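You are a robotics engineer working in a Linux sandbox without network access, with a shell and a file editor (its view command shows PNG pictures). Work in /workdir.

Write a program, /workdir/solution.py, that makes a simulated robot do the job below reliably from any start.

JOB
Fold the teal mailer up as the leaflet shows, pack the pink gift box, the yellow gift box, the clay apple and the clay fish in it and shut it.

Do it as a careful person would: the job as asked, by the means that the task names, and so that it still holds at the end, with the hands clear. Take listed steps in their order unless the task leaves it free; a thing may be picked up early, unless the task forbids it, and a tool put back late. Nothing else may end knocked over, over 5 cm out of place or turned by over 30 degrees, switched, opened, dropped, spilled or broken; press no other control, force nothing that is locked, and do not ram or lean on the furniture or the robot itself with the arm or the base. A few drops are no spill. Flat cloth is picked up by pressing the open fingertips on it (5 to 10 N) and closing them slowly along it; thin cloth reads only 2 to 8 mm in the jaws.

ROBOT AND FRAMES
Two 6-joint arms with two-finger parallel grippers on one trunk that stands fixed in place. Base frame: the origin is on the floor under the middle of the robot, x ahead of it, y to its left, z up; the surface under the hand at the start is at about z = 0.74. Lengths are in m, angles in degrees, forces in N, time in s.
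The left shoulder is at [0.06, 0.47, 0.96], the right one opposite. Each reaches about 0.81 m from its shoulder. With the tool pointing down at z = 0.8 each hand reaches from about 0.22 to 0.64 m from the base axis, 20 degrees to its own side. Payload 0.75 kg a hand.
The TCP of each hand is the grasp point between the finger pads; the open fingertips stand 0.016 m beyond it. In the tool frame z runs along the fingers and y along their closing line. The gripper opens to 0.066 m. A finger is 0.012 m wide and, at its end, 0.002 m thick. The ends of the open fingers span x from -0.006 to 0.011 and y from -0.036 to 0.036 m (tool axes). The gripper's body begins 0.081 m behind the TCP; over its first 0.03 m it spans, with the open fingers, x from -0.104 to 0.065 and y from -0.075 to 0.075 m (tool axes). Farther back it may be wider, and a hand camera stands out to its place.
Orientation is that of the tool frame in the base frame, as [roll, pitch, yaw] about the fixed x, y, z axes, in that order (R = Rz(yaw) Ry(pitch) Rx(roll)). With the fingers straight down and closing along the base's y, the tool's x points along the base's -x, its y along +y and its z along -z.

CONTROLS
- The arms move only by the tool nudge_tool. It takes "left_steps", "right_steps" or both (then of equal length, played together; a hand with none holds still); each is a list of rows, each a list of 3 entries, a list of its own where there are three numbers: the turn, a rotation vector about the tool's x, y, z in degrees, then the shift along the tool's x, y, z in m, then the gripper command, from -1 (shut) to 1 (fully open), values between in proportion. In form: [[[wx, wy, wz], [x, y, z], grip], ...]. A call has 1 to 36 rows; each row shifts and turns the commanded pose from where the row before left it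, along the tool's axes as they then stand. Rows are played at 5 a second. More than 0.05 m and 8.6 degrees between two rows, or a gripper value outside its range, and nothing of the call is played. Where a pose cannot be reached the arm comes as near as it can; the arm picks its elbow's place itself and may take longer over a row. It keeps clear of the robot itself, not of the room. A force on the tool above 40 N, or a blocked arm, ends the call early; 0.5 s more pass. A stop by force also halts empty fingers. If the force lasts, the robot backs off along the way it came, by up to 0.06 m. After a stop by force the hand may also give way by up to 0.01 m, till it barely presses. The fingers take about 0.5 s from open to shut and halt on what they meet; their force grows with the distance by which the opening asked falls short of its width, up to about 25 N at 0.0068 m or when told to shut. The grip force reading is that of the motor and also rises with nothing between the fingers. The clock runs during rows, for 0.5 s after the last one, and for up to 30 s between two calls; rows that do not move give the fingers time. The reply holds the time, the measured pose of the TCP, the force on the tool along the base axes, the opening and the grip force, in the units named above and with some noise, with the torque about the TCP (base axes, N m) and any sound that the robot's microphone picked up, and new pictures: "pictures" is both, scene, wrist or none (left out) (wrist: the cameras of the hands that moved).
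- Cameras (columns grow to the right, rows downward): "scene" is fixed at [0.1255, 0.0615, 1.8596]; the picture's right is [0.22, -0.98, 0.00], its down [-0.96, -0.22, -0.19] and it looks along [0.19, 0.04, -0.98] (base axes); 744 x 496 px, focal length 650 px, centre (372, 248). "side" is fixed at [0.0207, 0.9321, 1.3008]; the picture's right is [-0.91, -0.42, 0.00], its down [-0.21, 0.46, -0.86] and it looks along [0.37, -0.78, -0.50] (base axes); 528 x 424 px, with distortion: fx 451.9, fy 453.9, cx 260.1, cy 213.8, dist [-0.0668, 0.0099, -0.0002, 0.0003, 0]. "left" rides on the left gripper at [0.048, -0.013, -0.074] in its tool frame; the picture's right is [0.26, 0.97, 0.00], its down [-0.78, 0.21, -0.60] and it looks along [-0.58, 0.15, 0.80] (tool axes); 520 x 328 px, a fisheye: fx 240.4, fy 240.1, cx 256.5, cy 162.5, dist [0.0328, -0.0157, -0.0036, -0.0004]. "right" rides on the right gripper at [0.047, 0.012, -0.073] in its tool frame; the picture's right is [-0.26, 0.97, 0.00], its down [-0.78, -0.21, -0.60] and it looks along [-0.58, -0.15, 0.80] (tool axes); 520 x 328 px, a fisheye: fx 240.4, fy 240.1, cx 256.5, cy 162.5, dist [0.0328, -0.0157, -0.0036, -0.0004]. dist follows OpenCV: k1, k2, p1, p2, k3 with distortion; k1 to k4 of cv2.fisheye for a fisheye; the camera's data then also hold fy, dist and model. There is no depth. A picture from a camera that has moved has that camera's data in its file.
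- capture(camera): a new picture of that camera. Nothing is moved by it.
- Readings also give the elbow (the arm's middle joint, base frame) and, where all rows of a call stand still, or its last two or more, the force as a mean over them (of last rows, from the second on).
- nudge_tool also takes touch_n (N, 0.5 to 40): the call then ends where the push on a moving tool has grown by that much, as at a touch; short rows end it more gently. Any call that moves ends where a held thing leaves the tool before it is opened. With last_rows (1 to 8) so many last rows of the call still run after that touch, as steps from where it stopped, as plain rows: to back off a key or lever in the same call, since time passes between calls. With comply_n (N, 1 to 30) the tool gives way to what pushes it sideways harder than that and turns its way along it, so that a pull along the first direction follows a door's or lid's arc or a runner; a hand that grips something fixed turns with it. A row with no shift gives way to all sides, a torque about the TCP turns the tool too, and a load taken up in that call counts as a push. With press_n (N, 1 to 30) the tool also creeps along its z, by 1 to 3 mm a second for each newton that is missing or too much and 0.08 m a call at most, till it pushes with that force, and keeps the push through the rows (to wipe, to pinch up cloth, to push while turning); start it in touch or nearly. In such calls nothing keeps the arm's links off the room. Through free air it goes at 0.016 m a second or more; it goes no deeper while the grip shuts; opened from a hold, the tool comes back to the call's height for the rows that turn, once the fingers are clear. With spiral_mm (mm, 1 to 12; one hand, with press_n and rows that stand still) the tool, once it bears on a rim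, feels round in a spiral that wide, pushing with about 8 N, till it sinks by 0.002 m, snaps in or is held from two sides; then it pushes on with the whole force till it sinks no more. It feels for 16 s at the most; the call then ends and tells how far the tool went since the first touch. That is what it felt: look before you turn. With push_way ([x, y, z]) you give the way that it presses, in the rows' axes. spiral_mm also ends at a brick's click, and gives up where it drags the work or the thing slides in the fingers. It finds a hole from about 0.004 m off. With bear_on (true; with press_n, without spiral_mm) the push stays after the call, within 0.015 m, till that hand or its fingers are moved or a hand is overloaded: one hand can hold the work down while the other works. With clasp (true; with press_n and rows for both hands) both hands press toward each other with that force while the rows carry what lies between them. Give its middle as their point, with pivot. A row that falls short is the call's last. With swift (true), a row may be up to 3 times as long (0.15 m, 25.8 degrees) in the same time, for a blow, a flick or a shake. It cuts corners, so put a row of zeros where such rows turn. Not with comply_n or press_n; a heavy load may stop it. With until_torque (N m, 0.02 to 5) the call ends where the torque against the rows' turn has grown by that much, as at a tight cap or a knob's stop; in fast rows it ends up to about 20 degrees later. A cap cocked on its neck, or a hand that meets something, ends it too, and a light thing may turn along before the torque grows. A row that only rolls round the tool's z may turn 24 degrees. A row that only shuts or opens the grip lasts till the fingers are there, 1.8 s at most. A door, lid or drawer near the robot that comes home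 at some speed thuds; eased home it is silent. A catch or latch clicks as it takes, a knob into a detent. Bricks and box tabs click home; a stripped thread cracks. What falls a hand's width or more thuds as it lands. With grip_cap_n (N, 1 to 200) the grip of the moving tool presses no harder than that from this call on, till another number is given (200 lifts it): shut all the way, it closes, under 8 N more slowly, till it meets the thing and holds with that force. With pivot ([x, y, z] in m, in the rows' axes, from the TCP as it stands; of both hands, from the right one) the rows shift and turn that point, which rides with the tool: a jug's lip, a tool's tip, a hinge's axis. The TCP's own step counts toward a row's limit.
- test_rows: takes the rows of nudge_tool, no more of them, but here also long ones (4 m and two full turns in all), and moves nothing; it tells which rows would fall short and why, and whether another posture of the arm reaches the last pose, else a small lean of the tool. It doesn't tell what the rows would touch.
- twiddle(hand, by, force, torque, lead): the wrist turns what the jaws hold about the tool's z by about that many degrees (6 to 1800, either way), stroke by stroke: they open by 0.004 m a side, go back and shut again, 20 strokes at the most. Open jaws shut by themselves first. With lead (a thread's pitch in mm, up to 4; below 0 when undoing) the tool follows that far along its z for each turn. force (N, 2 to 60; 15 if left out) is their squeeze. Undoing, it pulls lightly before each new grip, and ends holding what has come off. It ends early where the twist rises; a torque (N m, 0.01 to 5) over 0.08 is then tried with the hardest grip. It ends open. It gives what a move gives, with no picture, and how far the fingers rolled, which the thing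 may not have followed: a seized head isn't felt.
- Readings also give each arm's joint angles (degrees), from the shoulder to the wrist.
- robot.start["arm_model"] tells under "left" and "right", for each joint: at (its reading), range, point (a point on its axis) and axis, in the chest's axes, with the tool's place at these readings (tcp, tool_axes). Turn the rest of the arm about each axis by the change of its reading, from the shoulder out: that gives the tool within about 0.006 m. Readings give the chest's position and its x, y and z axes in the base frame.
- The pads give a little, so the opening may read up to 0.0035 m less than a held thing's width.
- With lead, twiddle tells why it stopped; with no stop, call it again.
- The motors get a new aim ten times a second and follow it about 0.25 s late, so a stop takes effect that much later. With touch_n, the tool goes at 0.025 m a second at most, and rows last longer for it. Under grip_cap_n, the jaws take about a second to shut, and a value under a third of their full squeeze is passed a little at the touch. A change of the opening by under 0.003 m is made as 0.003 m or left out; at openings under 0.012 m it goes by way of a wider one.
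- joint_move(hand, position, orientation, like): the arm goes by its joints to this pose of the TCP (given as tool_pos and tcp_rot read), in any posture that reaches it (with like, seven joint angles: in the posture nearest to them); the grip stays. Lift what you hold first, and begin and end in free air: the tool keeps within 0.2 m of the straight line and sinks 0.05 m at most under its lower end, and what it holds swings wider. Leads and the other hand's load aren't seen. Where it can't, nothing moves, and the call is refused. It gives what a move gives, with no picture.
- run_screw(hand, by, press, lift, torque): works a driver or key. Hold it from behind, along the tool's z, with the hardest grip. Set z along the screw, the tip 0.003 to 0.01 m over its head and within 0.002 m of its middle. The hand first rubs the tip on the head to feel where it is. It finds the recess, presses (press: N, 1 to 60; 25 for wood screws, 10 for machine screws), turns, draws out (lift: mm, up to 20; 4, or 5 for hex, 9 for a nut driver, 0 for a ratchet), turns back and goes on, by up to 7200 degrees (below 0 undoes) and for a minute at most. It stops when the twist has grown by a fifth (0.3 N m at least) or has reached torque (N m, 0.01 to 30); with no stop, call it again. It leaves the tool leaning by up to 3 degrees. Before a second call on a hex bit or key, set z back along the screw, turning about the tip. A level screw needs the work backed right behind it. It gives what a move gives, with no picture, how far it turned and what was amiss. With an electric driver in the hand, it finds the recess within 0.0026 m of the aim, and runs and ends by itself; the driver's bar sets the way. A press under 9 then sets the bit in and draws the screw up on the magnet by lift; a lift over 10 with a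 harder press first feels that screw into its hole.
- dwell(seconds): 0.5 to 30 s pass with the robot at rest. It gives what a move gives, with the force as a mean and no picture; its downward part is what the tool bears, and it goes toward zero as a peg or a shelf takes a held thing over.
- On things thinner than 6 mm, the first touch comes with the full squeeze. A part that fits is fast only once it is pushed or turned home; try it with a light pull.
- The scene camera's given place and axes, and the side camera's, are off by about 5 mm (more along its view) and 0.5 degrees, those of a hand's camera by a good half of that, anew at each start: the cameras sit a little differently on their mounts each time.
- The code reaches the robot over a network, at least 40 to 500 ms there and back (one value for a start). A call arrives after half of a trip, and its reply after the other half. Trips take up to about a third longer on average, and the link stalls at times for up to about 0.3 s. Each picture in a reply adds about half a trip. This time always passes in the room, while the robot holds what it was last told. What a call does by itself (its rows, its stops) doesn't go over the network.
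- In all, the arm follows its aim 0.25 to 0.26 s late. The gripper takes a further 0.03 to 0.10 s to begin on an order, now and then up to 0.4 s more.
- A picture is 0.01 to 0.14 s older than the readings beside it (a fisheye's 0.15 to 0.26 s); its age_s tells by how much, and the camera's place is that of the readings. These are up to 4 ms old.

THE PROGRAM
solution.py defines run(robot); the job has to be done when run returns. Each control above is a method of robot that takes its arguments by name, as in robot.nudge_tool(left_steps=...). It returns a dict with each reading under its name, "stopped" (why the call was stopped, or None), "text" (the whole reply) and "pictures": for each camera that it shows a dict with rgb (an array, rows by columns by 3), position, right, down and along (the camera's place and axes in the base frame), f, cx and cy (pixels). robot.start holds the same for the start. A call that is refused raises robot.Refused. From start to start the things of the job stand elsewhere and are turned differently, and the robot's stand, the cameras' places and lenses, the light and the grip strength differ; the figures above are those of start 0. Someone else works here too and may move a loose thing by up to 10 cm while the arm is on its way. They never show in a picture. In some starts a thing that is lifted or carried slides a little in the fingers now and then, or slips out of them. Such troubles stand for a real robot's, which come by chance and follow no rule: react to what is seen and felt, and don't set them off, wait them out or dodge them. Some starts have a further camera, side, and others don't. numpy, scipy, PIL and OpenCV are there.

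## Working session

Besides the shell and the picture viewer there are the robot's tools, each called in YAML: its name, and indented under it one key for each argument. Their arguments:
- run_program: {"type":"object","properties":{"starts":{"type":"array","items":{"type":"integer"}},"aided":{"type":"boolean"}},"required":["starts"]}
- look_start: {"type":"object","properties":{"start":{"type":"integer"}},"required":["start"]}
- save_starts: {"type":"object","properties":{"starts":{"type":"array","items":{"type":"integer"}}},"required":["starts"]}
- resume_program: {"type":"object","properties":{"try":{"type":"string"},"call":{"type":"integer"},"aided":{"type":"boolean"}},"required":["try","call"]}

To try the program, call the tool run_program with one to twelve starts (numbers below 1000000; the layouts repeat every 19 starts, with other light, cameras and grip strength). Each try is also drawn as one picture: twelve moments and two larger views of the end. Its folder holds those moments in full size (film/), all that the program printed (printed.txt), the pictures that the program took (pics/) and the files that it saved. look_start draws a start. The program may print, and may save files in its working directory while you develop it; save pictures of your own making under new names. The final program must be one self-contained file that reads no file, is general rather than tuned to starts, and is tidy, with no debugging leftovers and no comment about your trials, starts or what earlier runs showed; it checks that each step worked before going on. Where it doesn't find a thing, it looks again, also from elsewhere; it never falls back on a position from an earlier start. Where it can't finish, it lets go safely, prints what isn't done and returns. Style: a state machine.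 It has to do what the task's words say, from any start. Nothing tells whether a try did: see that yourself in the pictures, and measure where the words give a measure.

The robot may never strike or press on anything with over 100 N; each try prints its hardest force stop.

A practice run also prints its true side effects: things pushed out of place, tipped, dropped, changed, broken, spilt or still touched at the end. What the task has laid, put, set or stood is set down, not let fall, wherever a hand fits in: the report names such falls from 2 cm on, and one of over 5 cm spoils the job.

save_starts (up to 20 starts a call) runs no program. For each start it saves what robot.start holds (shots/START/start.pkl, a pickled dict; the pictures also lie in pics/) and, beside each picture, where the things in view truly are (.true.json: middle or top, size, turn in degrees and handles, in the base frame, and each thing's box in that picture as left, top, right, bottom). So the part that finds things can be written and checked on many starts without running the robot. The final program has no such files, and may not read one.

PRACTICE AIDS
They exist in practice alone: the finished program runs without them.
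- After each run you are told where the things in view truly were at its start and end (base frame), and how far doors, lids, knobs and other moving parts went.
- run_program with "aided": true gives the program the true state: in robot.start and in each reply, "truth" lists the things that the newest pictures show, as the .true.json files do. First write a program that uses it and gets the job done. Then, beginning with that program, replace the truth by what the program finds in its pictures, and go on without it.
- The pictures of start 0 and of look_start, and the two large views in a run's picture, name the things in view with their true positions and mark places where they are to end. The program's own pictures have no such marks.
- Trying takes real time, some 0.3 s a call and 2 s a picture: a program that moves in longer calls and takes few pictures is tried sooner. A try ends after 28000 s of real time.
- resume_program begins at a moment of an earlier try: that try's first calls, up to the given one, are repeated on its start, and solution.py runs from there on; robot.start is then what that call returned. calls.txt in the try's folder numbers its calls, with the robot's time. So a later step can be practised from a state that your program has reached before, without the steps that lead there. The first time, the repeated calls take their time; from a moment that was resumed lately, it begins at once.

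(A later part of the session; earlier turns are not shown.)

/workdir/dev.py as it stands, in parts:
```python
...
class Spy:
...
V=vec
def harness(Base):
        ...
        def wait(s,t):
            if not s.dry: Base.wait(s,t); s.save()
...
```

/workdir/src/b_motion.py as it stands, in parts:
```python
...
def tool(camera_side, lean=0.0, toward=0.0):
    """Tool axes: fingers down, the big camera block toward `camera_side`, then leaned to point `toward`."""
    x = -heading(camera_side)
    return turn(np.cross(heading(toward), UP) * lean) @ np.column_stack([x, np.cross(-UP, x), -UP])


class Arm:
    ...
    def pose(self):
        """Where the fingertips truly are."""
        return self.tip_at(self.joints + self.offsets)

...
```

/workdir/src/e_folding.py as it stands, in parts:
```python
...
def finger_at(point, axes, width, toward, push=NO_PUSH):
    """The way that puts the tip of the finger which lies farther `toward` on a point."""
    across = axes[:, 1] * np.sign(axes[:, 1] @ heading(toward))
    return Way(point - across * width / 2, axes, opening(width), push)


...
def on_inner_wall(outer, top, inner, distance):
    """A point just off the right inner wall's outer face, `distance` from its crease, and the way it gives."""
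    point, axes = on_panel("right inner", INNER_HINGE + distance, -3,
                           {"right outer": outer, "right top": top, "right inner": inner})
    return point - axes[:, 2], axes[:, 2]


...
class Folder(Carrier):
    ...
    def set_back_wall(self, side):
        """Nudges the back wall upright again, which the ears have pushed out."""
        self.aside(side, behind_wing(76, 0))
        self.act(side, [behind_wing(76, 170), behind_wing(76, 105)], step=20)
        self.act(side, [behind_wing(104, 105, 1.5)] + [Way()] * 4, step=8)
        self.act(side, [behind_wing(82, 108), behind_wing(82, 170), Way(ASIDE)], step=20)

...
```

```bash
cd /workdir && cat > sv <<'EOF'
#!/bin/bash
# sv run [n]: last lines of a side-wall log, short
r=$(ls -d /workdir/runs/${1}* | tail -1); tail -${2:-30} $r/log.txt | sed -E "s/ rw=-?[0-9]+| lw=-?[0-9]+| t0//g; s/,74[0-9]\]/]/; s/\['heard: /[/; s/; the commanded pose[^]]*//" | cut -c1-${3:-185}
EOF
chmod +x sv; ./sv 073 | sed -E 's/ r[bf]e=[0-9]+//g'; grep -a -n "click" runs/05[2-8]*/log.txt | cut -c1-230 | head
```

```text
295 release_wa:102 R[47,-56,32] e[1,3,-1] F[-5,4,-1] w40 | M[404,-4] y-88 K=82 F=90 lbe=90 lfe=90 li=116 lo=90 lt=64  
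298 release_wa:104 R[237,-16,133] e[-3,4,3] F[0,1,0] w40 | M[404,-4] y-88 K=82 F=90 lbe=90 lfe=90 li=116 lo=90 lt=64 L=10  
302 run:7 R[237,-19,131] e[-3,1,1] F[0,0,-2] w64 | M[404,-4] y-88 K=82 F=89 lbe=90 lfe=90 li=116 lo=90 lt=64 L=10  
305 run:8 R[94,62,130] e[-1,0,-1] F[2,-5,-1] w64 | M[404,-4] y-88 F=89 lbe=90 lfe=90 li=116 lo=90 lt=64 L=10  
308 run:9 R[99,24,128] e[-2,1,-1] F[-2,3,-2] w64 | M[404,-4] y-88 K=88 F=89 lbe=90 lfe=90 li=116 lo=90 lt=64 L=10  
311 run:9 R[102,10,124] e[-1,4,1] F[-1,3,-2] w64 | M[403,-4] y-88 K=90 F=89 lbe=90 lfe=90 li=116 lo=90 lt=64  
314 run:9 R[105,-5,122] e[1,7,2] F[0,2,0] w64 | M[399,-5] y-91 F=89 lbe=90 lfe=90 li=116 lo=90 lt=64  
317 run:12 L[-86,-1,13] e[1,2,-1] F[3,2,-2] w12 | M[393,-5] y-96 t2 F=85 lbe=90 lfe=90 li=116 lo=90 lt=63 L=12  
320 run:13 L[-86,-1,13] e[2,2,-1] F[1,1,-3] w10 | M[393,-6] y-96 t3 F=85 lbe=90 lfe=90 li=116 lo=90 lt=63 L=12  
323 run:14 L[-88,-5,4] e[0,-2,-5] F[-2,-2,17] w10 | M[390,-5] y-95 K=90 F=85 lbe=90 lfe=90 li=116 lo=90 lt=64  
326 run:12 L[-88,-2,14] e[-1,1,0] F[-1,0,-1] w10 | M[392,-4] y-96 t2 F=84 lbe=90 lfe=90 li=116 lo=90 lt=63 L=12  
329 run:13 L[-87,-2,14] e[0,1,0] F[-2,-1,0] w10 | M[392,-4] y-96 t2 F=84 lbe=90 lfe=90 li=116 lo=90 lt=63 L=12  
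332 run:14 L[-90,-4,4] e[-2,-1,-5] F[3,2,15] w10 | M[390,-2] y-96 K=90 F=84 lbe=90 lfe=90 li=116 lo=90 lt=63  
runs/052_start14/log.txt:13:165 go:6 L[-91,-3,6] e[-1,0,-2] F[1,2,4] w9 | M[381,-5,742] y-94 t1 K=88 F=90 lbe=90 lfe=90 li=100 lo=90 lt=80 rbe=89 rfe=85 ro=1 ['heard: click, click'] 
runs/054_start14/log.txt:7:163 go:6 L[-88,-1,65] e[0,2,2] F[-2,-1,3] w0 | M[382,-6,742] y-94 t0 K=88 F=90 li=99 lo=90 lt=80 lw=2 L=11 rbe=89 rfe=85 ['heard: click, click'] 
runs/054_start14/log.txt:8:   ff click, click [89.6, 80.1, 99.1]
runs/055_start14/log.txt:36:clicks 0
runs/056_start14/log.txt:36:clicks 0
runs/058_start14/log.txt:32:226 seat_tabs:261 R[92,-2,3] e[1,1,-6] F[-4,4,9] w9 | M[381,-5,741] y-94 t0 F=90 lfe=90 li=89 lo=90 lt=90 rbe=90 rfe=90 ri=99 ro=90 rt=82 ['heard: click, click'] 
runs/058_start14/log.txt:39:clicks 2
```

```bash
cd /workdir
cat > solution.py <<'EOF'
import sys; sys.path.insert(0,'/workdir')
from dev import *
def run(robot):
    d=harness(Job)(robot,('072_start10',258))
    s=-1; d.snap='scene side'
    def under(outer, top, inner, distance, force, lean, back=0):
        point, normal = on_inner_wall(outer, top, inner, distance)
        return finger_at(point, tool(90, lean, 180), FULL_OPENING, 0, normal * force+back*np.cross(normal,V(0,-1,0)))
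    for w in [(84,74,12,13,8,48,2),(76,84,12,13,8,45,2),(68,94,12,13,8,42,2),(58,104,12,13,8,40,1),(48,114,12,13,8,38,0)]:
        d.act(s,[under(*w),Way()],step=3)
    d.wait(3)
    d.act(s,[under(48,90,8,13,0,40),under(45,62,5,13,0,42),Way(V(150,-3,110)),Way(ASIDE)],step=10)
    d.set_back_wall(s)
EOF
python3 -c "
from dev import *
p,n=on_inner_wall(84,74,12,13); print(p,n,np.cross(n,V(0,-1,0)))"
```

```text
[80.60123039 -3.         67.48102301] [-0.17364818  0.         -0.98480775] [-0.98480775  0.          0.17364818]
```

resume_program:
  try: "072_start10"
  call: 258
  aided: true

```text
start 10: the program ran to its end; ended at 649 s after 31 calls; force stops 0; side effects: mailer front is still touched; picture: runs/074_start10/film.png
truly, at the start (base frame, m): teal mailer middle [0.314, -0.118, 0.741], turned -111.0 degrees; pink gift box middle [0.31, -0.484, 0.749], turned -121.0 degrees; teal mailer inside top [0.318, -0.119, 0.743], turned -111.0 degrees; yellow gift box middle [0.462, -0.36, 0.749], turned -48.0 degrees; clay apple middle [0.441, 0.187, 0.749], turned 59.0 degrees; clay fish middle [0.343, 0.286, 0.75], turned 96.0 degrees; teal mailer left front ear middle [0.275, 0.022, 0.741], turned to -0.0 degrees (shut 90.0, open 0.0); teal mailer right back ear middle [0.353, -0.258, 0.741], turned to 0.0 degrees (shut 90.0, open 0.0); teal mailer right lid wing middle [0.441, -0.278, 0.741], turned to 0.0 degrees (shut 90.0, open 0.0); teal mailer left wall top middle [0.371, 0.028, 0.741], turned to 0.0 degrees (shut 90.0, open 0.0); teal mailer left outer wall middle [0.359, -0.003, 0.741], turned to -0.0 degrees (shut 90.0, open 0.0); teal mailer left inner wall middle [0.382, 0.058, 0.741], turned to 0.0 degrees (shut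 90.0, open 0.0); teal mailer right wall top middle [0.257, -0.263, 0.741], turned to 0.0 degrees (shut 90.0, open 0.0); teal mailer right outer wall middle [0.269, -0.232, 0.741], turned to -0.0 degrees (shut 90.0, open 0.0); teal mailer right inner wall middle [0.246, -0.293, 0.741], turned to 0.0 degrees (shut 90.0, open 0.0); teal mailer lid middle [0.477, -0.181, 0.741], turned to -0.0 degrees (shut 90.0, open 0.0)
truly, at the end (base frame, m): teal mailer middle [0.402, -0.002, 0.741], turned -87.0 degrees; pink gift box middle [0.31, -0.484, 0.749], turned -121.0 degrees; teal mailer inside top [0.406, -0.002, 0.743], turned -87.0 degrees; yellow gift box middle [0.39, -0.41, 0.749], turned -30.0 degrees; clay apple middle [0.322, 0.456, 0.749], turned 126.0 degrees; clay fish middle [0.394, 0.407, 0.75], turned 92.0 degrees; teal mailer right front ear middle [0.374, -0.096, 0.77], turned to 85.2 degrees (shut 90.0, open 0.0); teal mailer front wall middle [0.343, -0.006, 0.771], turned to 89.1 degrees (shut 90.0, open 0.0); teal mailer right outer wall middle [0.409, -0.125, 0.742], turned to 0.8 degrees (shut 90.0, open 0.0); teal mailer right back ear middle [0.444, -0.09, 0.773], turned to 89.0 degrees (shut 90.0, open 0.0); teal mailer right wall top middle [0.411, -0.157, 0.742], turned to 0.1 degrees (shut 90.0, open 0.0); teal mailer back wall middle [0.464, 0.002, 0.771], turned to 83.1 degrees (shut 90.0, open 0.0); teal mailer left inner wall middle [0.395, 0.12, 0.818], turned to 5.0 degrees (shut 90.0, open 0.0); teal mailer left front ear middle [0.363, 0.088, 0.77], turned to 85.6 degrees (shut 90.0, open 0.0); teal mailer right inner wall middle [0.413, -0.19, 0.743], turned to 0.1 degrees (shut 90.0, open 0.0); teal mailer left wall top middle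 [0.394, 0.131, 0.788], turned to 59.1 degrees (shut 90.0, open 0.0)
truly, parts that move: teal mailer left front ear turns from 90 (shut) to 0 (open) degrees: -0 at the start, -0 to 90.1 on the way, 85.6 at the end; teal mailer right back ear turns from 90 (shut) to 0 (open) degrees: 0 at the start, 0 to 89 on the way, 89 at the end; teal mailer right lid wing turns from 90 (shut) to 0 (open) degrees: 0 at the start, 0 to 8.5 on the way, 8.5 at the end; teal mailer left wall top turns from 90 (shut) to 0 (open) degrees: 0 at the start, 0 to 102.7 on the way, 59.1 at the end; teal mailer left outer wall turns from 90 (shut) to 0 (open) degrees: -0 at the start, -0 to 90.4 on the way, 46.7 at the end; teal mailer left inner wall turns from 90 (shut) to 0 (open) degrees: 0 at the start, 0 to 16.8 on the way, 5 at the end; teal mailer right wall top turns from 90 (shut) to 0 (open) degrees: 0 at the start, 0 to 0.1 on the way, 0.1 at the end; teal mailer right outer wall turns from 90 (shut) to 0 (open) degrees: -0 at the start, -0 to 0.8 on the way, 0.8 at the end
```

```bash
cd /workdir && ./sv 074 && wc -l src/* && cat solution.py
```

```text
259 run:10 L[-56,-1,93] e[2,2,1] F[0,4,4] w66 | M[404,-3] y-88 F=89 lbe=91 lfe=89 li=10 lo=86 lt=70 L=10 rfe=85  
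262 run:10 L[-64,-2,89] e[1,1,0] F[-1,0,4] w66 | M[404,-3] y-88 F=89 lbe=91 lfe=88 li=10 lo=77 lt=83 rbe=89 rfe=85  
265 run:10 L[-69,-2,87] e[3,1,3] F[-1,1,5] w66 | M[404,-3] y-88 F=89 lbe=85 lfe=88 li=10 lo=72 lt=86 rbe=89 rfe=85  
268 run:10 L[-79,-1,82] e[1,2,4] F[-4,-3,8] w66 | M[404,-3] y-88 F=89 lbe=82 lfe=87 li=9 lo=61 lt=93 rbe=89 rfe=85  
271 run:10 L[-84,-1,78] e[3,2,6] F[-2,0,13] w65 | M[404,-3] y-88 F=89 lbe=80 lfe=86 li=3 lo=54 lt=102 rbe=89 rfe=85  
275 run:12 L[-238,-17,133] e[2,3,3] F[-1,0,0] w66 | M[404,-3] y-88 K=81 F=89 lfe=86 li=5 lt=59 rbe=89 rfe=85  
278 set_back_w:207 L[-237,-19,131] e[3,1,1] F[-1,0,-2] w66 | M[404,-3] y-88 K=81 F=89 lfe=86 li=5 lt=59 rbe=89 rfe=85  
281 set_back_w:208 L[-100,63,130] e[0,2,-1] F[-1,-2,-1] w66 | M[404,-3] y-88 F=89 lbe=80 li=5 lt=59 L=10 rbe=89 rfe=85  
284 set_back_w:209 L[-110,8,129] e[-1,11,8] F[-1,2,3] w66 | M[402,-2] y-87 t4 F=92 lbe=84 li=5 lo=47 lt=59 rbe=89 rfe=85 ro=1  
287 set_back_w:210 L[-237,-17,134] e[3,3,4] F[2,-2,0] w66 | M[402,-2] y-87 K=83 F=89 lfe=86 li=5 lt=59 rbe=89 rfe=85 ro=1  
  163 src/a_geometry.py
  215 src/b_motion.py
  246 src/c_seeing.py
  142 src/c_watching.py
  196 src/d_carrying.py
  297 src/e_folding.py
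  132 src/f_closing.py
   89 src/g_job.py
 1480 total
import sys; sys.path.insert(0,'/workdir')
from dev import *
def run(robot):
    d=harness(Job)(robot,('072_start10',258))
    s=-1; d.snap='scene side'
    def under(outer, top, inner, distance, force, lean, back=0):
        point, normal = on_inner_wall(outer, top, inner, distance)
        return finger_at(point, tool(90, lean, 180), FULL_OPENING, 0, normal * force+back*np.cross(normal,V(0,-1,0)))
    for w in [(84,74,12,13,8,48,2),(76,84,12,13,8,45,2),(68,94,12,13,8,42,2),(58,104,12,13,8,40,1),(48,114,12,13,8,38,0)]:
        d.act(s,[under(*w),Way()],step=3)
    d.wait(3)
    d.act(s,[under(48,90,8,13,0,40),under(45,62,5,13,0,42),Way(V(150,-3,110)),Way(ASIDE)],step=10)
    d.set_back_wall(s)
```

```bash
cd /workdir && cat src/e_folding.py
```

```text
# ---------------------------------------------------------------- folding

WALL_HOLD = vec(-46, -WALL_HINGE, 9)     # where the holding hand clamps the front wall
BASE_HOLD = Way(vec(5, -20, 4), tool(0, 36, 0), opening(50))
FRONT_HOLD = Way(vec(10, -86, 4), to_front(5) @ tool(0, 22, 0), opening(24))     # presses the flat front wall down


def finger_at(point, axes, width, toward, push=NO_PUSH):
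    """The way that puts the tip of the finger which lies farther `toward` on a point."""
    across = axes[:, 1] * np.sign(axes[:, 1] @ heading(toward))
    return Way(point - across * width / 2, axes, opening(width), push)


def on_panel(name, u, v, folds):
    """A point on the outer face of a panel, and the panel's axes."""
    frame = panel_frames(folds)[name]
    return frame(vec(u, v, 0)), frame.axes


def swung(point, angle, end=1):
    """Where a point of the flat blank goes as all behind the back wall's hinge, or the front wall's, turns up."""
    hinge = vec(0, end * WALL_HINGE, BOARD / 2)
    return hinge + to_front(angle) @ (point - hinge)


def behind_wing(angle, u, force=0, under=None, end=1):
    """The way that lays one finger behind the wing, with the lid swung up by `angle`."""
    normal = to_front(angle) @ UP
    axes = tool(90, 50, 180) @ about_z(-min(angle, 100))
    under = 12 * max(0, 1 - angle / 90) if under is None else under
    tip = swung(vec(u, WALL_HINGE + 128, 0), angle, end) - normal * under + axes[:, 1] * FULL_OPENING / 2
    return Way(tip, axes, OPEN, normal * force)


def on_inner_wall(outer, top, inner, distance):
    """A point just off the right inner wall's outer face, `distance` from its crease, and the way it gives."""
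    point, axes = on_panel("right inner", INNER_HINGE + distance, -3,
                           {"right outer": outer, "right top": top, "right inner": inner})
    return point - axes[:, 2], axes[:, 2]


def astride(u, z, width=None, push=NO_PUSH):
    """The way that holds the fingers across a side wall; they are shut if no width is given."""
    return Way(vec(u, -3, z), to_front(20) @ tool(270), SHUT if width is None else opening(width), push)


class Folder(Carrier):
    """The folding moves. Each is written for the right hand at work on the right side, the left one holding."""

    def act(self, side, work=None, hold=None, **options):
        paths = {s: [mirrored(way, side) for way in ways] for s, ways in ((side, work), (-side, hold)) if ways}
        self.go(self.mailer, paths, **options)

    def squeeze(self, side, work, hold=None, **options):
        """Like act, for closing the fingers on card that gives way, which the robot may take for a lost hold."""
        for _ in range(4):
            try:
                return self.act(side, work, hold, **options)
            except Stopped as reason:
                if "left the tool" not in str(reason):
                    raise
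                self.act(side, hold=[Way()])
        raise Stopped("the fingers found no hold")

    def where(self, side):
        """Where the fingertips of one hand are, as on the right side of the mailer."""
        return self.mailer.local(self.arms[side].pose.origin) * vec(side, 1, 1)

    def aside(self, side, work=None, hold=None):
        """Turns the hands, beside the mailer, into the poses that these ways have."""
        self.act(side, work and [Way(ASIDE, work.axes, work.grip, NO_PUSH)],
                 hold and [Way(ASIDE * vec(-1, 1, 1), hold.axes, hold.grip, NO_PUSH)], by_joints=True)

    def hold_down(self, side, way, force, work=None):
        """Sets the holding hand down, and presses from where it has truly come to rest."""
        over = way.tip + vec(0, -6, 95)
        self.act(side, hold=[Way(over, way.axes, way.grip)])
        self.act(side, work, [Way(way.tip + 11 * UP)], step=20)
        self.act(side, hold=[Way(way.tip, push=-5 * UP)], step=2.5)
        arm = self.arms[-side]
        arm.aim = arm.joints + arm.offsets
        self.act(side, hold=[Way(push=-force * UP * 0.7), Way(push=-force * UP), Way()])

    def let_go(self, side, work=None):
        """Takes the holding hand up and aside."""
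        at = self.mailer.local(self.arms[-side].goal.origin) * vec(side, 1, 1)
        self.act(side, work, [Way(at + 6 * UP, push=NO_PUSH), Way(at + vec(-10, -6, 95)), Way(ASIDE * vec(-1, 1, 1))])

    def hold_wall(self, side, work=None):
        """Holds the mailer down by its front wall, which the fingers clamp upright."""
        holding = Way(WALL_HOLD + vec(0, -6, 91), tool(180, 12, 0), opening(60))
        self.aside(side, work and work[0], holding)
        self.act(side, hold=[holding])
        self.act(side, work, [Way(WALL_HOLD + vec(0, -4, 31)), Way(WALL_HOLD + 24 * UP)], step=20)
        self.act(side, hold=[Way(grip=opening(width)) for width in (45, 30, 18, 12, 12)] + [Way(WALL_HOLD)], step=8)
        self.act(side, hold=[Way(grip=opening(width)) for width in (6, 0, 0)])
        self.act(side, hold=[Way(push=-force * UP) for force in (8, 15, 22, 22)])

    def release_wall(self, side, work=None):
        self.act(side, hold=[Way(push=NO_PUSH), Way(grip=opening(14)), Way(), Way(), Way(WALL_HOLD + 24 * UP),
                             Way(grip=opening(40))])
        self.let_go(side, work)

    def crease_lid(self):
        """Lifts a wing's edge by friction until the lid's crease gives, which leaves a gap under the wing."""
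        corner, outward = vec(112, 215.4, 0), heading(71)
        steep = turn(np.cross(UP, outward) * 8) @ tool(161, 28, 161)

        def edge(angle, along=0.0, across=0.0, off=0.0, up=0.0):
            point = swung(corner + outward * off, angle) + UP * (2 + up)
            return finger_at(point, steep, FULL_OPENING, 71, to_front(angle) @ (UP * across - outward * along))

        self.aside(1, edge(0), BASE_HOLD)
        self.act(1, [edge(0, off=9, up=70)])
        self.hold_down(1, BASE_HOLD, 25, [edge(0, off=9, up=15), edge(0, across=-3, off=9)])
        self.act(1, [edge(0, 0, -3), edge(0, 9, -2), Way(), Way()], [Way(), Way(push=4 * outward - 25 * UP)], step=4)
        self.act(1, [edge(0.5, 9), edge(12, 9, 2), edge(20, 9, 2), edge(33, 8, 2)], step=3)
        self.act(1, [edge(22, 3), edge(14, off=12), edge(14, off=18, up=70)], [Way(push=-20 * UP)], step=8)
        self.let_go(1, [Way(ASIDE)])
        self.look({"lid": (-3, 11, 40), "back": (-3, 0, 20)})

    def slip_under_wing(self, holding, force):
        """Holds the blank down, and slips a finger into the gap under the right wing."""
        self.aside(1, behind_wing(0, 155), holding)
        self.hold_down(1, holding, force, [behind_wing(0, 165, under=-70), behind_wing(0, 150, under=-15)])
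        self.act(1, [behind_wing(0, 146, under=-1), behind_wing(0, 114, under=-1)], step=8)

    def crease_front(self):
        """With the front wall held down, lifts all the rest by a wing, which leaves a gap under that wall."""
        self.slip_under_wing(FRONT_HOLD, 22)
        self.act(1, [behind_wing(4, 104, 1, 2, -1), behind_wing(9, 96, 1, 6, -1)], step=6)
        self.act(1, [behind_wing(angle, 94, 1.5, 8, -1) for angle in (20, 30, 40, 52)], step=10)
        self.wait(4)
        self.act(1, [behind_wing(angle, u, 0, 8, -1) for angle, u in ((40, 98), (25, 106), (12, 125), (10, 175))], step=15)
        self.let_go(1, [behind_wing(10, 175, under=-60, end=-1), Way(ASIDE)])
        self.look({"front": (-3, 18, 50), "lid": (-3, 11, 40), "back": (-3, 0, 40)})

    def lift_lid(self):
        """Swings the lid up by a wing until the back wall's crease gives."""
        self.slip_under_wing(BASE_HOLD, 25)
        self.act(1, [behind_wing(6, 104, 1, 2), behind_wing(14, 96, 2)], step=6)
        self.act(1, [behind_wing(angle, u, 2.5) for angle, u in ((25, 94), (40, 96), (55, 102), (70, 108), (80, 110))],
                 step=8)
        self.act(1, [behind_wing(angle, u) for angle, u in ((65, 112), (50, 115), (35, 170))], step=14)
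        self.let_go(1, [Way(ASIDE)])
        self.look({"back": (0, 30, 70), "lid": (-5, 11, 50)})

    def raise_front(self):
        """Hooks a finger under the front wall's edge, then bends the wall far over so that it stays upright."""
        steep, leaning = to_front(8) @ tool(180, 18, 180), to_front(10) @ tool(180, 35, 180)

        def at(v, z, push=NO_PUSH, axes=steep, width=FULL_OPENING):
            return finger_at(vec(24, v, z), axes, width, 270, push)

        def face(angle, force):
            point, axes = on_panel("front", 24, -WALL_HINGE - 44, {"front": angle})
            return at(point[1], point[2] + 4, force * axes[:, 2], leaning, 26)

        holding = Way(vec(-12, 26, 6), tool(5, 40, 5) @ about_z(-12), opening(28))
        self.aside(1, at(0, 0), holding)
        self.act(1, [at(-126, 70)])
        self.hold_down(1, holding, 25, [at(-126, 25), at(-123, 4)])
        self.act(1, [at(-112, 5, vec(0, 1, 0)), at(-104, 16, vec(0, 3, 1)), at(-95, 28, vec(0, 4, 1)),
                     at(-80, 38, vec(0, 4, 1), leaning, 46), at(-61, 44, vec(0, 4, 0), leaning, 26)],
                 [Way(push=vec(0, -3, -25))], step=6)
        self.act(1, [face(105, 5), face(120, 5), face(135, 5), face(150, 7)], step=6)
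        self.wait(10)
        self.act(1, [face(angle, 0) for angle in range(135, 59, -15)], step=12)
        self.let_go(1, [at(-90, 100, axes=leaning, width=26), Way(ASIDE)])
        self.look({"front": (0, 85, 100), "left front ear": (-45, -5, 10), "right front ear": (-45, -5, 10)})

    def raise_back(self):
        """Bends the back wall far over, with a finger behind one of the lid's wings, so that it stays upright."""
        holding = Way(vec(-138, -12, 7), tool(0, 50, 0), OPEN)
        self.aside(1, behind_wing(25, 0), holding)
        self.hold_down(1, holding, 28, [behind_wing(25, 170), behind_wing(25, 105)])
        self.act(1, [behind_wing(angle, 94, 2.5) for angle in (45, 60, 75, 90, 105, 120, 132, 143, 154)], step=8)
        self.wait(10)
        self.act(1, [behind_wing(angle, u) for angle, u in ((135, 95), (120, 100), (100, 110), (80, 118), (74, 170))],
                 step=12)
        self.let_go(1, [Way(ASIDE)])
        self.look({"back": (20, 82, 110), "lid": (-5, 12, 50),
                   "left back ear": (-45, -10, 20), "right back ear": (-45, -10, 20)})

    def fold_ears(self, side):
        """Swings the two ears of one side far in, so that they stay square to their walls."""
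        def ear(end, angle, force=0, r=44, z=14):
            along, normal = vec(cosd(angle), -end * sind(angle), 0), vec(sind(angle), end * cosd(angle), 0)
            poses = ((151, 45, 195), (88, 50, 168)) if end > 0 else ((124, 48, 163), (150, 42, 168))
            axes = tool(*(np.interp(angle, (0, 148), pair) for pair in zip(*poses)))
            return Way(vec(EAR_HINGE, 60 * end, z) + along * r + normal * 5, axes, SHUT, -normal * force)

        self.hold_wall(side, [ear(1, -30, r=110, z=60)])
        for end in (1, -1):
            self.act(side, [ear(end, 0, r=72, z=25), ear(end, -32, r=68), ear(end, -32)], step=20)
            self.act(side, [ear(end, angle, 2.5) for angle in (-15, 0, 20, 40, 60, 80, 100, 120, 135, 148)], step=8)
            self.wait(8)
            self.act(side, [ear(end, angle) for angle in (120, 95, 70)] + [ear(end, 40, r=90, z=30)], step=15)
        self.release_wall(side, [Way(ASIDE)])
        self.look({"front": (55, 78, 100), "back": (55, 78, 100),
                   **{f"{SIDES[side]} {end} ear": (-30, 90, 130) for end in ENDS.values()}})

    def set_back_wall(self, side):
        """Nudges the back wall upright again, which the ears have pushed out."""
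        self.aside(side, behind_wing(76, 0))
        self.act(side, [behind_wing(76, 170), behind_wing(76, 105)], step=20)
        self.act(side, [behind_wing(104, 105, 1.5)] + [Way()] * 4, step=8)
        self.act(side, [behind_wing(82, 108), behind_wing(82, 170), Way(ASIDE)], step=20)

    def raise_side(self, side):
        """Lifts the mailer to get a finger under a side wall, then breaks the wall's three creases with it."""
        def flat(u, z):
            return finger_at(vec(u, -3, z), tool(90, 42, 180), FULL_OPENING, 0)

        def under(outer, top, inner, distance, force, lean):
            point, normal = on_inner_wall(outer, top, inner, distance)
            return finger_at(point, tool(90, lean, 180), FULL_OPENING, 0, normal * force)

        self.aside(side, flat(0, 0))
        self.act(side, [flat(250, 40), flat(240, 12)], [Way(push=NO_PUSH), Way(WALL_HOLD + 34 * UP)], step=8)
        self.act(side, [flat(230, 4), flat(194, 4)], step=8)
        self.act(side, hold=[Way(WALL_HOLD)], step=6)
        self.act(side, hold=[Way(push=-force * UP) for force in (8, 15, 22, 22)])
        self.act(side, [under(outer, 20, 10, 22, 2, lean)
                        for outer, lean in ((20, 42), (32, 42), (45, 42), (60, 45), (75, 48))], step=6)
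        self.act(side, [under(90, 22, 12, 16, 6, 50), under(90, 45, 15, 14, 8, 50), under(90, 68, 15, 13, 9, 50)], step=4)
        self.act(side, [under(90, 90, 15, 10, 12, 45), Way(), Way(), under(90, 90, 35, 15, 9, 35),
                        under(90, 90, 50, 17, 8, 28), Way()], step=3)
        self.act(side, [under(90, 70, 35, 20, 0, 40), under(75, 55, 25, 20, 0, 45), under(40, 45, 20, 20, 0, 45),
                        Way(ASIDE)], step=12)

    def roll_side(self, side):
        """Stands the outer wall against the ears and rolls the inner wall over them, down into the mailer."""
        def over(outer, top, inner, distance, force, lean, width=None):
            point, normal = on_inner_wall(outer, top, inner, distance)
            return finger_at(point + vec(1, 0, 0), to_front(20) @ tool(270, lean, 180), width or 98 - point[0], 180,
                             normal * force)

        self.aside(side, over(40, 40, 30, 20, 0, 15, 45))
        self.act(side, [Way(vec(185, -3, 95)), over(38, 50, 25, 14, 0, 15, 45)], step=20)
        self.act(side, [over(55, 52, 25, 14, 1, 15, 45), over(75, 56, 28, 17, 2, 15, 45),
                        over(90, 60, 30, 20, 3, 15, 40)], step=6)
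        self.act(side, [over(90, 80, 42, 22, 5, 12), over(90, 90, 55, 26, 5, 6)], step=3)
        self.act(side, [astride(81, 36, 34), astride(80, 10, 36), Way()], step=4)

    def seat_tabs(self, side):
        """Pinches the inner wall's foot over the slots and presses the wall home; tells whether it clicked."""
        clicks = self.clicks
        for way in (astride(83, 10, 26), astride(85, 11, 20), astride(90, 12)):
            self.squeeze(side, [way, Way(), Way(), Way()])
        self.squeeze(side, [Way()] * 4, grip_cap_n=10)
        wall = self.where(side)[0]
        self.squeeze(side, [Way(push=-10 * UP), astride(wall, 9, push=-20 * UP)] + [Way()] * 5)
        self.act(side, [astride(wall, 10, 30), Way(), Way(), Way()], grip_cap_n=200)
        self.act(side, [astride(wall, 78, 30)], step=15)
        self.act(side, [astride(wall - 2, 76), Way(), Way(), Way()])
        self.act(side, [astride(wall - 2, 64, push=-3 * UP), Way()], step=2.5)
        self.act(side, [Way(push=-force * UP) for force in (8, 13, 18, 22, 26, 26, 26)])
        self.act(side, [Way(push=NO_PUSH), astride(wall, 85)], step=15)
        return self.clicks - clicks

    def open_lid(self, side, far=-28):
        """Bends the lid back, out of the way, with the fingers astride its edge."""
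        def front(lid, u=68, gap=0.0, force=0):
            frame = panel_frames({"back": 88, "lid": lid})["lid"]
            axes = tool(90, 50, 180) @ about_z(-90 - 0.6 * lid)
            return finger_at(frame(vec(u, LID_HINGE + 72, BOARD + gap)), axes, FULL_OPENING, 270,
                             -frame.axes[:, 2] * force)

        self.aside(side, front(5))
        self.act(side, [front(5, 160, 32), front(5, gap=32)], step=20)
        self.act(side, [front(lid, force=3) for lid in np.linspace(5, far, 4)], step=8)
        self.wait(3)
        self.act(side, [front(-5, gap=28), front(-5, 160, 28), Way(ASIDE)], step=20)

    def fold_side(self, side):
        """Makes the double wall of one side."""
        name = SIDES[side]
        self.hold_wall(side)
        if self.folds["back"] < 82:
            self.set_back_wall(side)
        self.raise_side(side)
        self.roll_side(side)
        if self.seat_tabs(side) >= 2:
            self.latched.add(side)
        self.act(side, [Way(ASIDE)])
        if side in self.latched and self.folds["lid"] > 0:
            self.open_lid(side)
        self.release_wall(side)
        if side in self.latched:
            self.assume({f"{name} {part}": 90 for part in ("outer", "top", "inner", "front ear", "back ear")})
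            self.look({"front": (75, 88, 92), "back": (75, 88, 92), "lid": (-25, -8, 25)})
        else:
            self.look({f"{name} outer": (0, 55, 92), f"{name} top": (0, 60, 95), f"{name} inner": (0, 50, 95),
                       "front": (55, 84, 92), "back": (55, 82, 92)})
```

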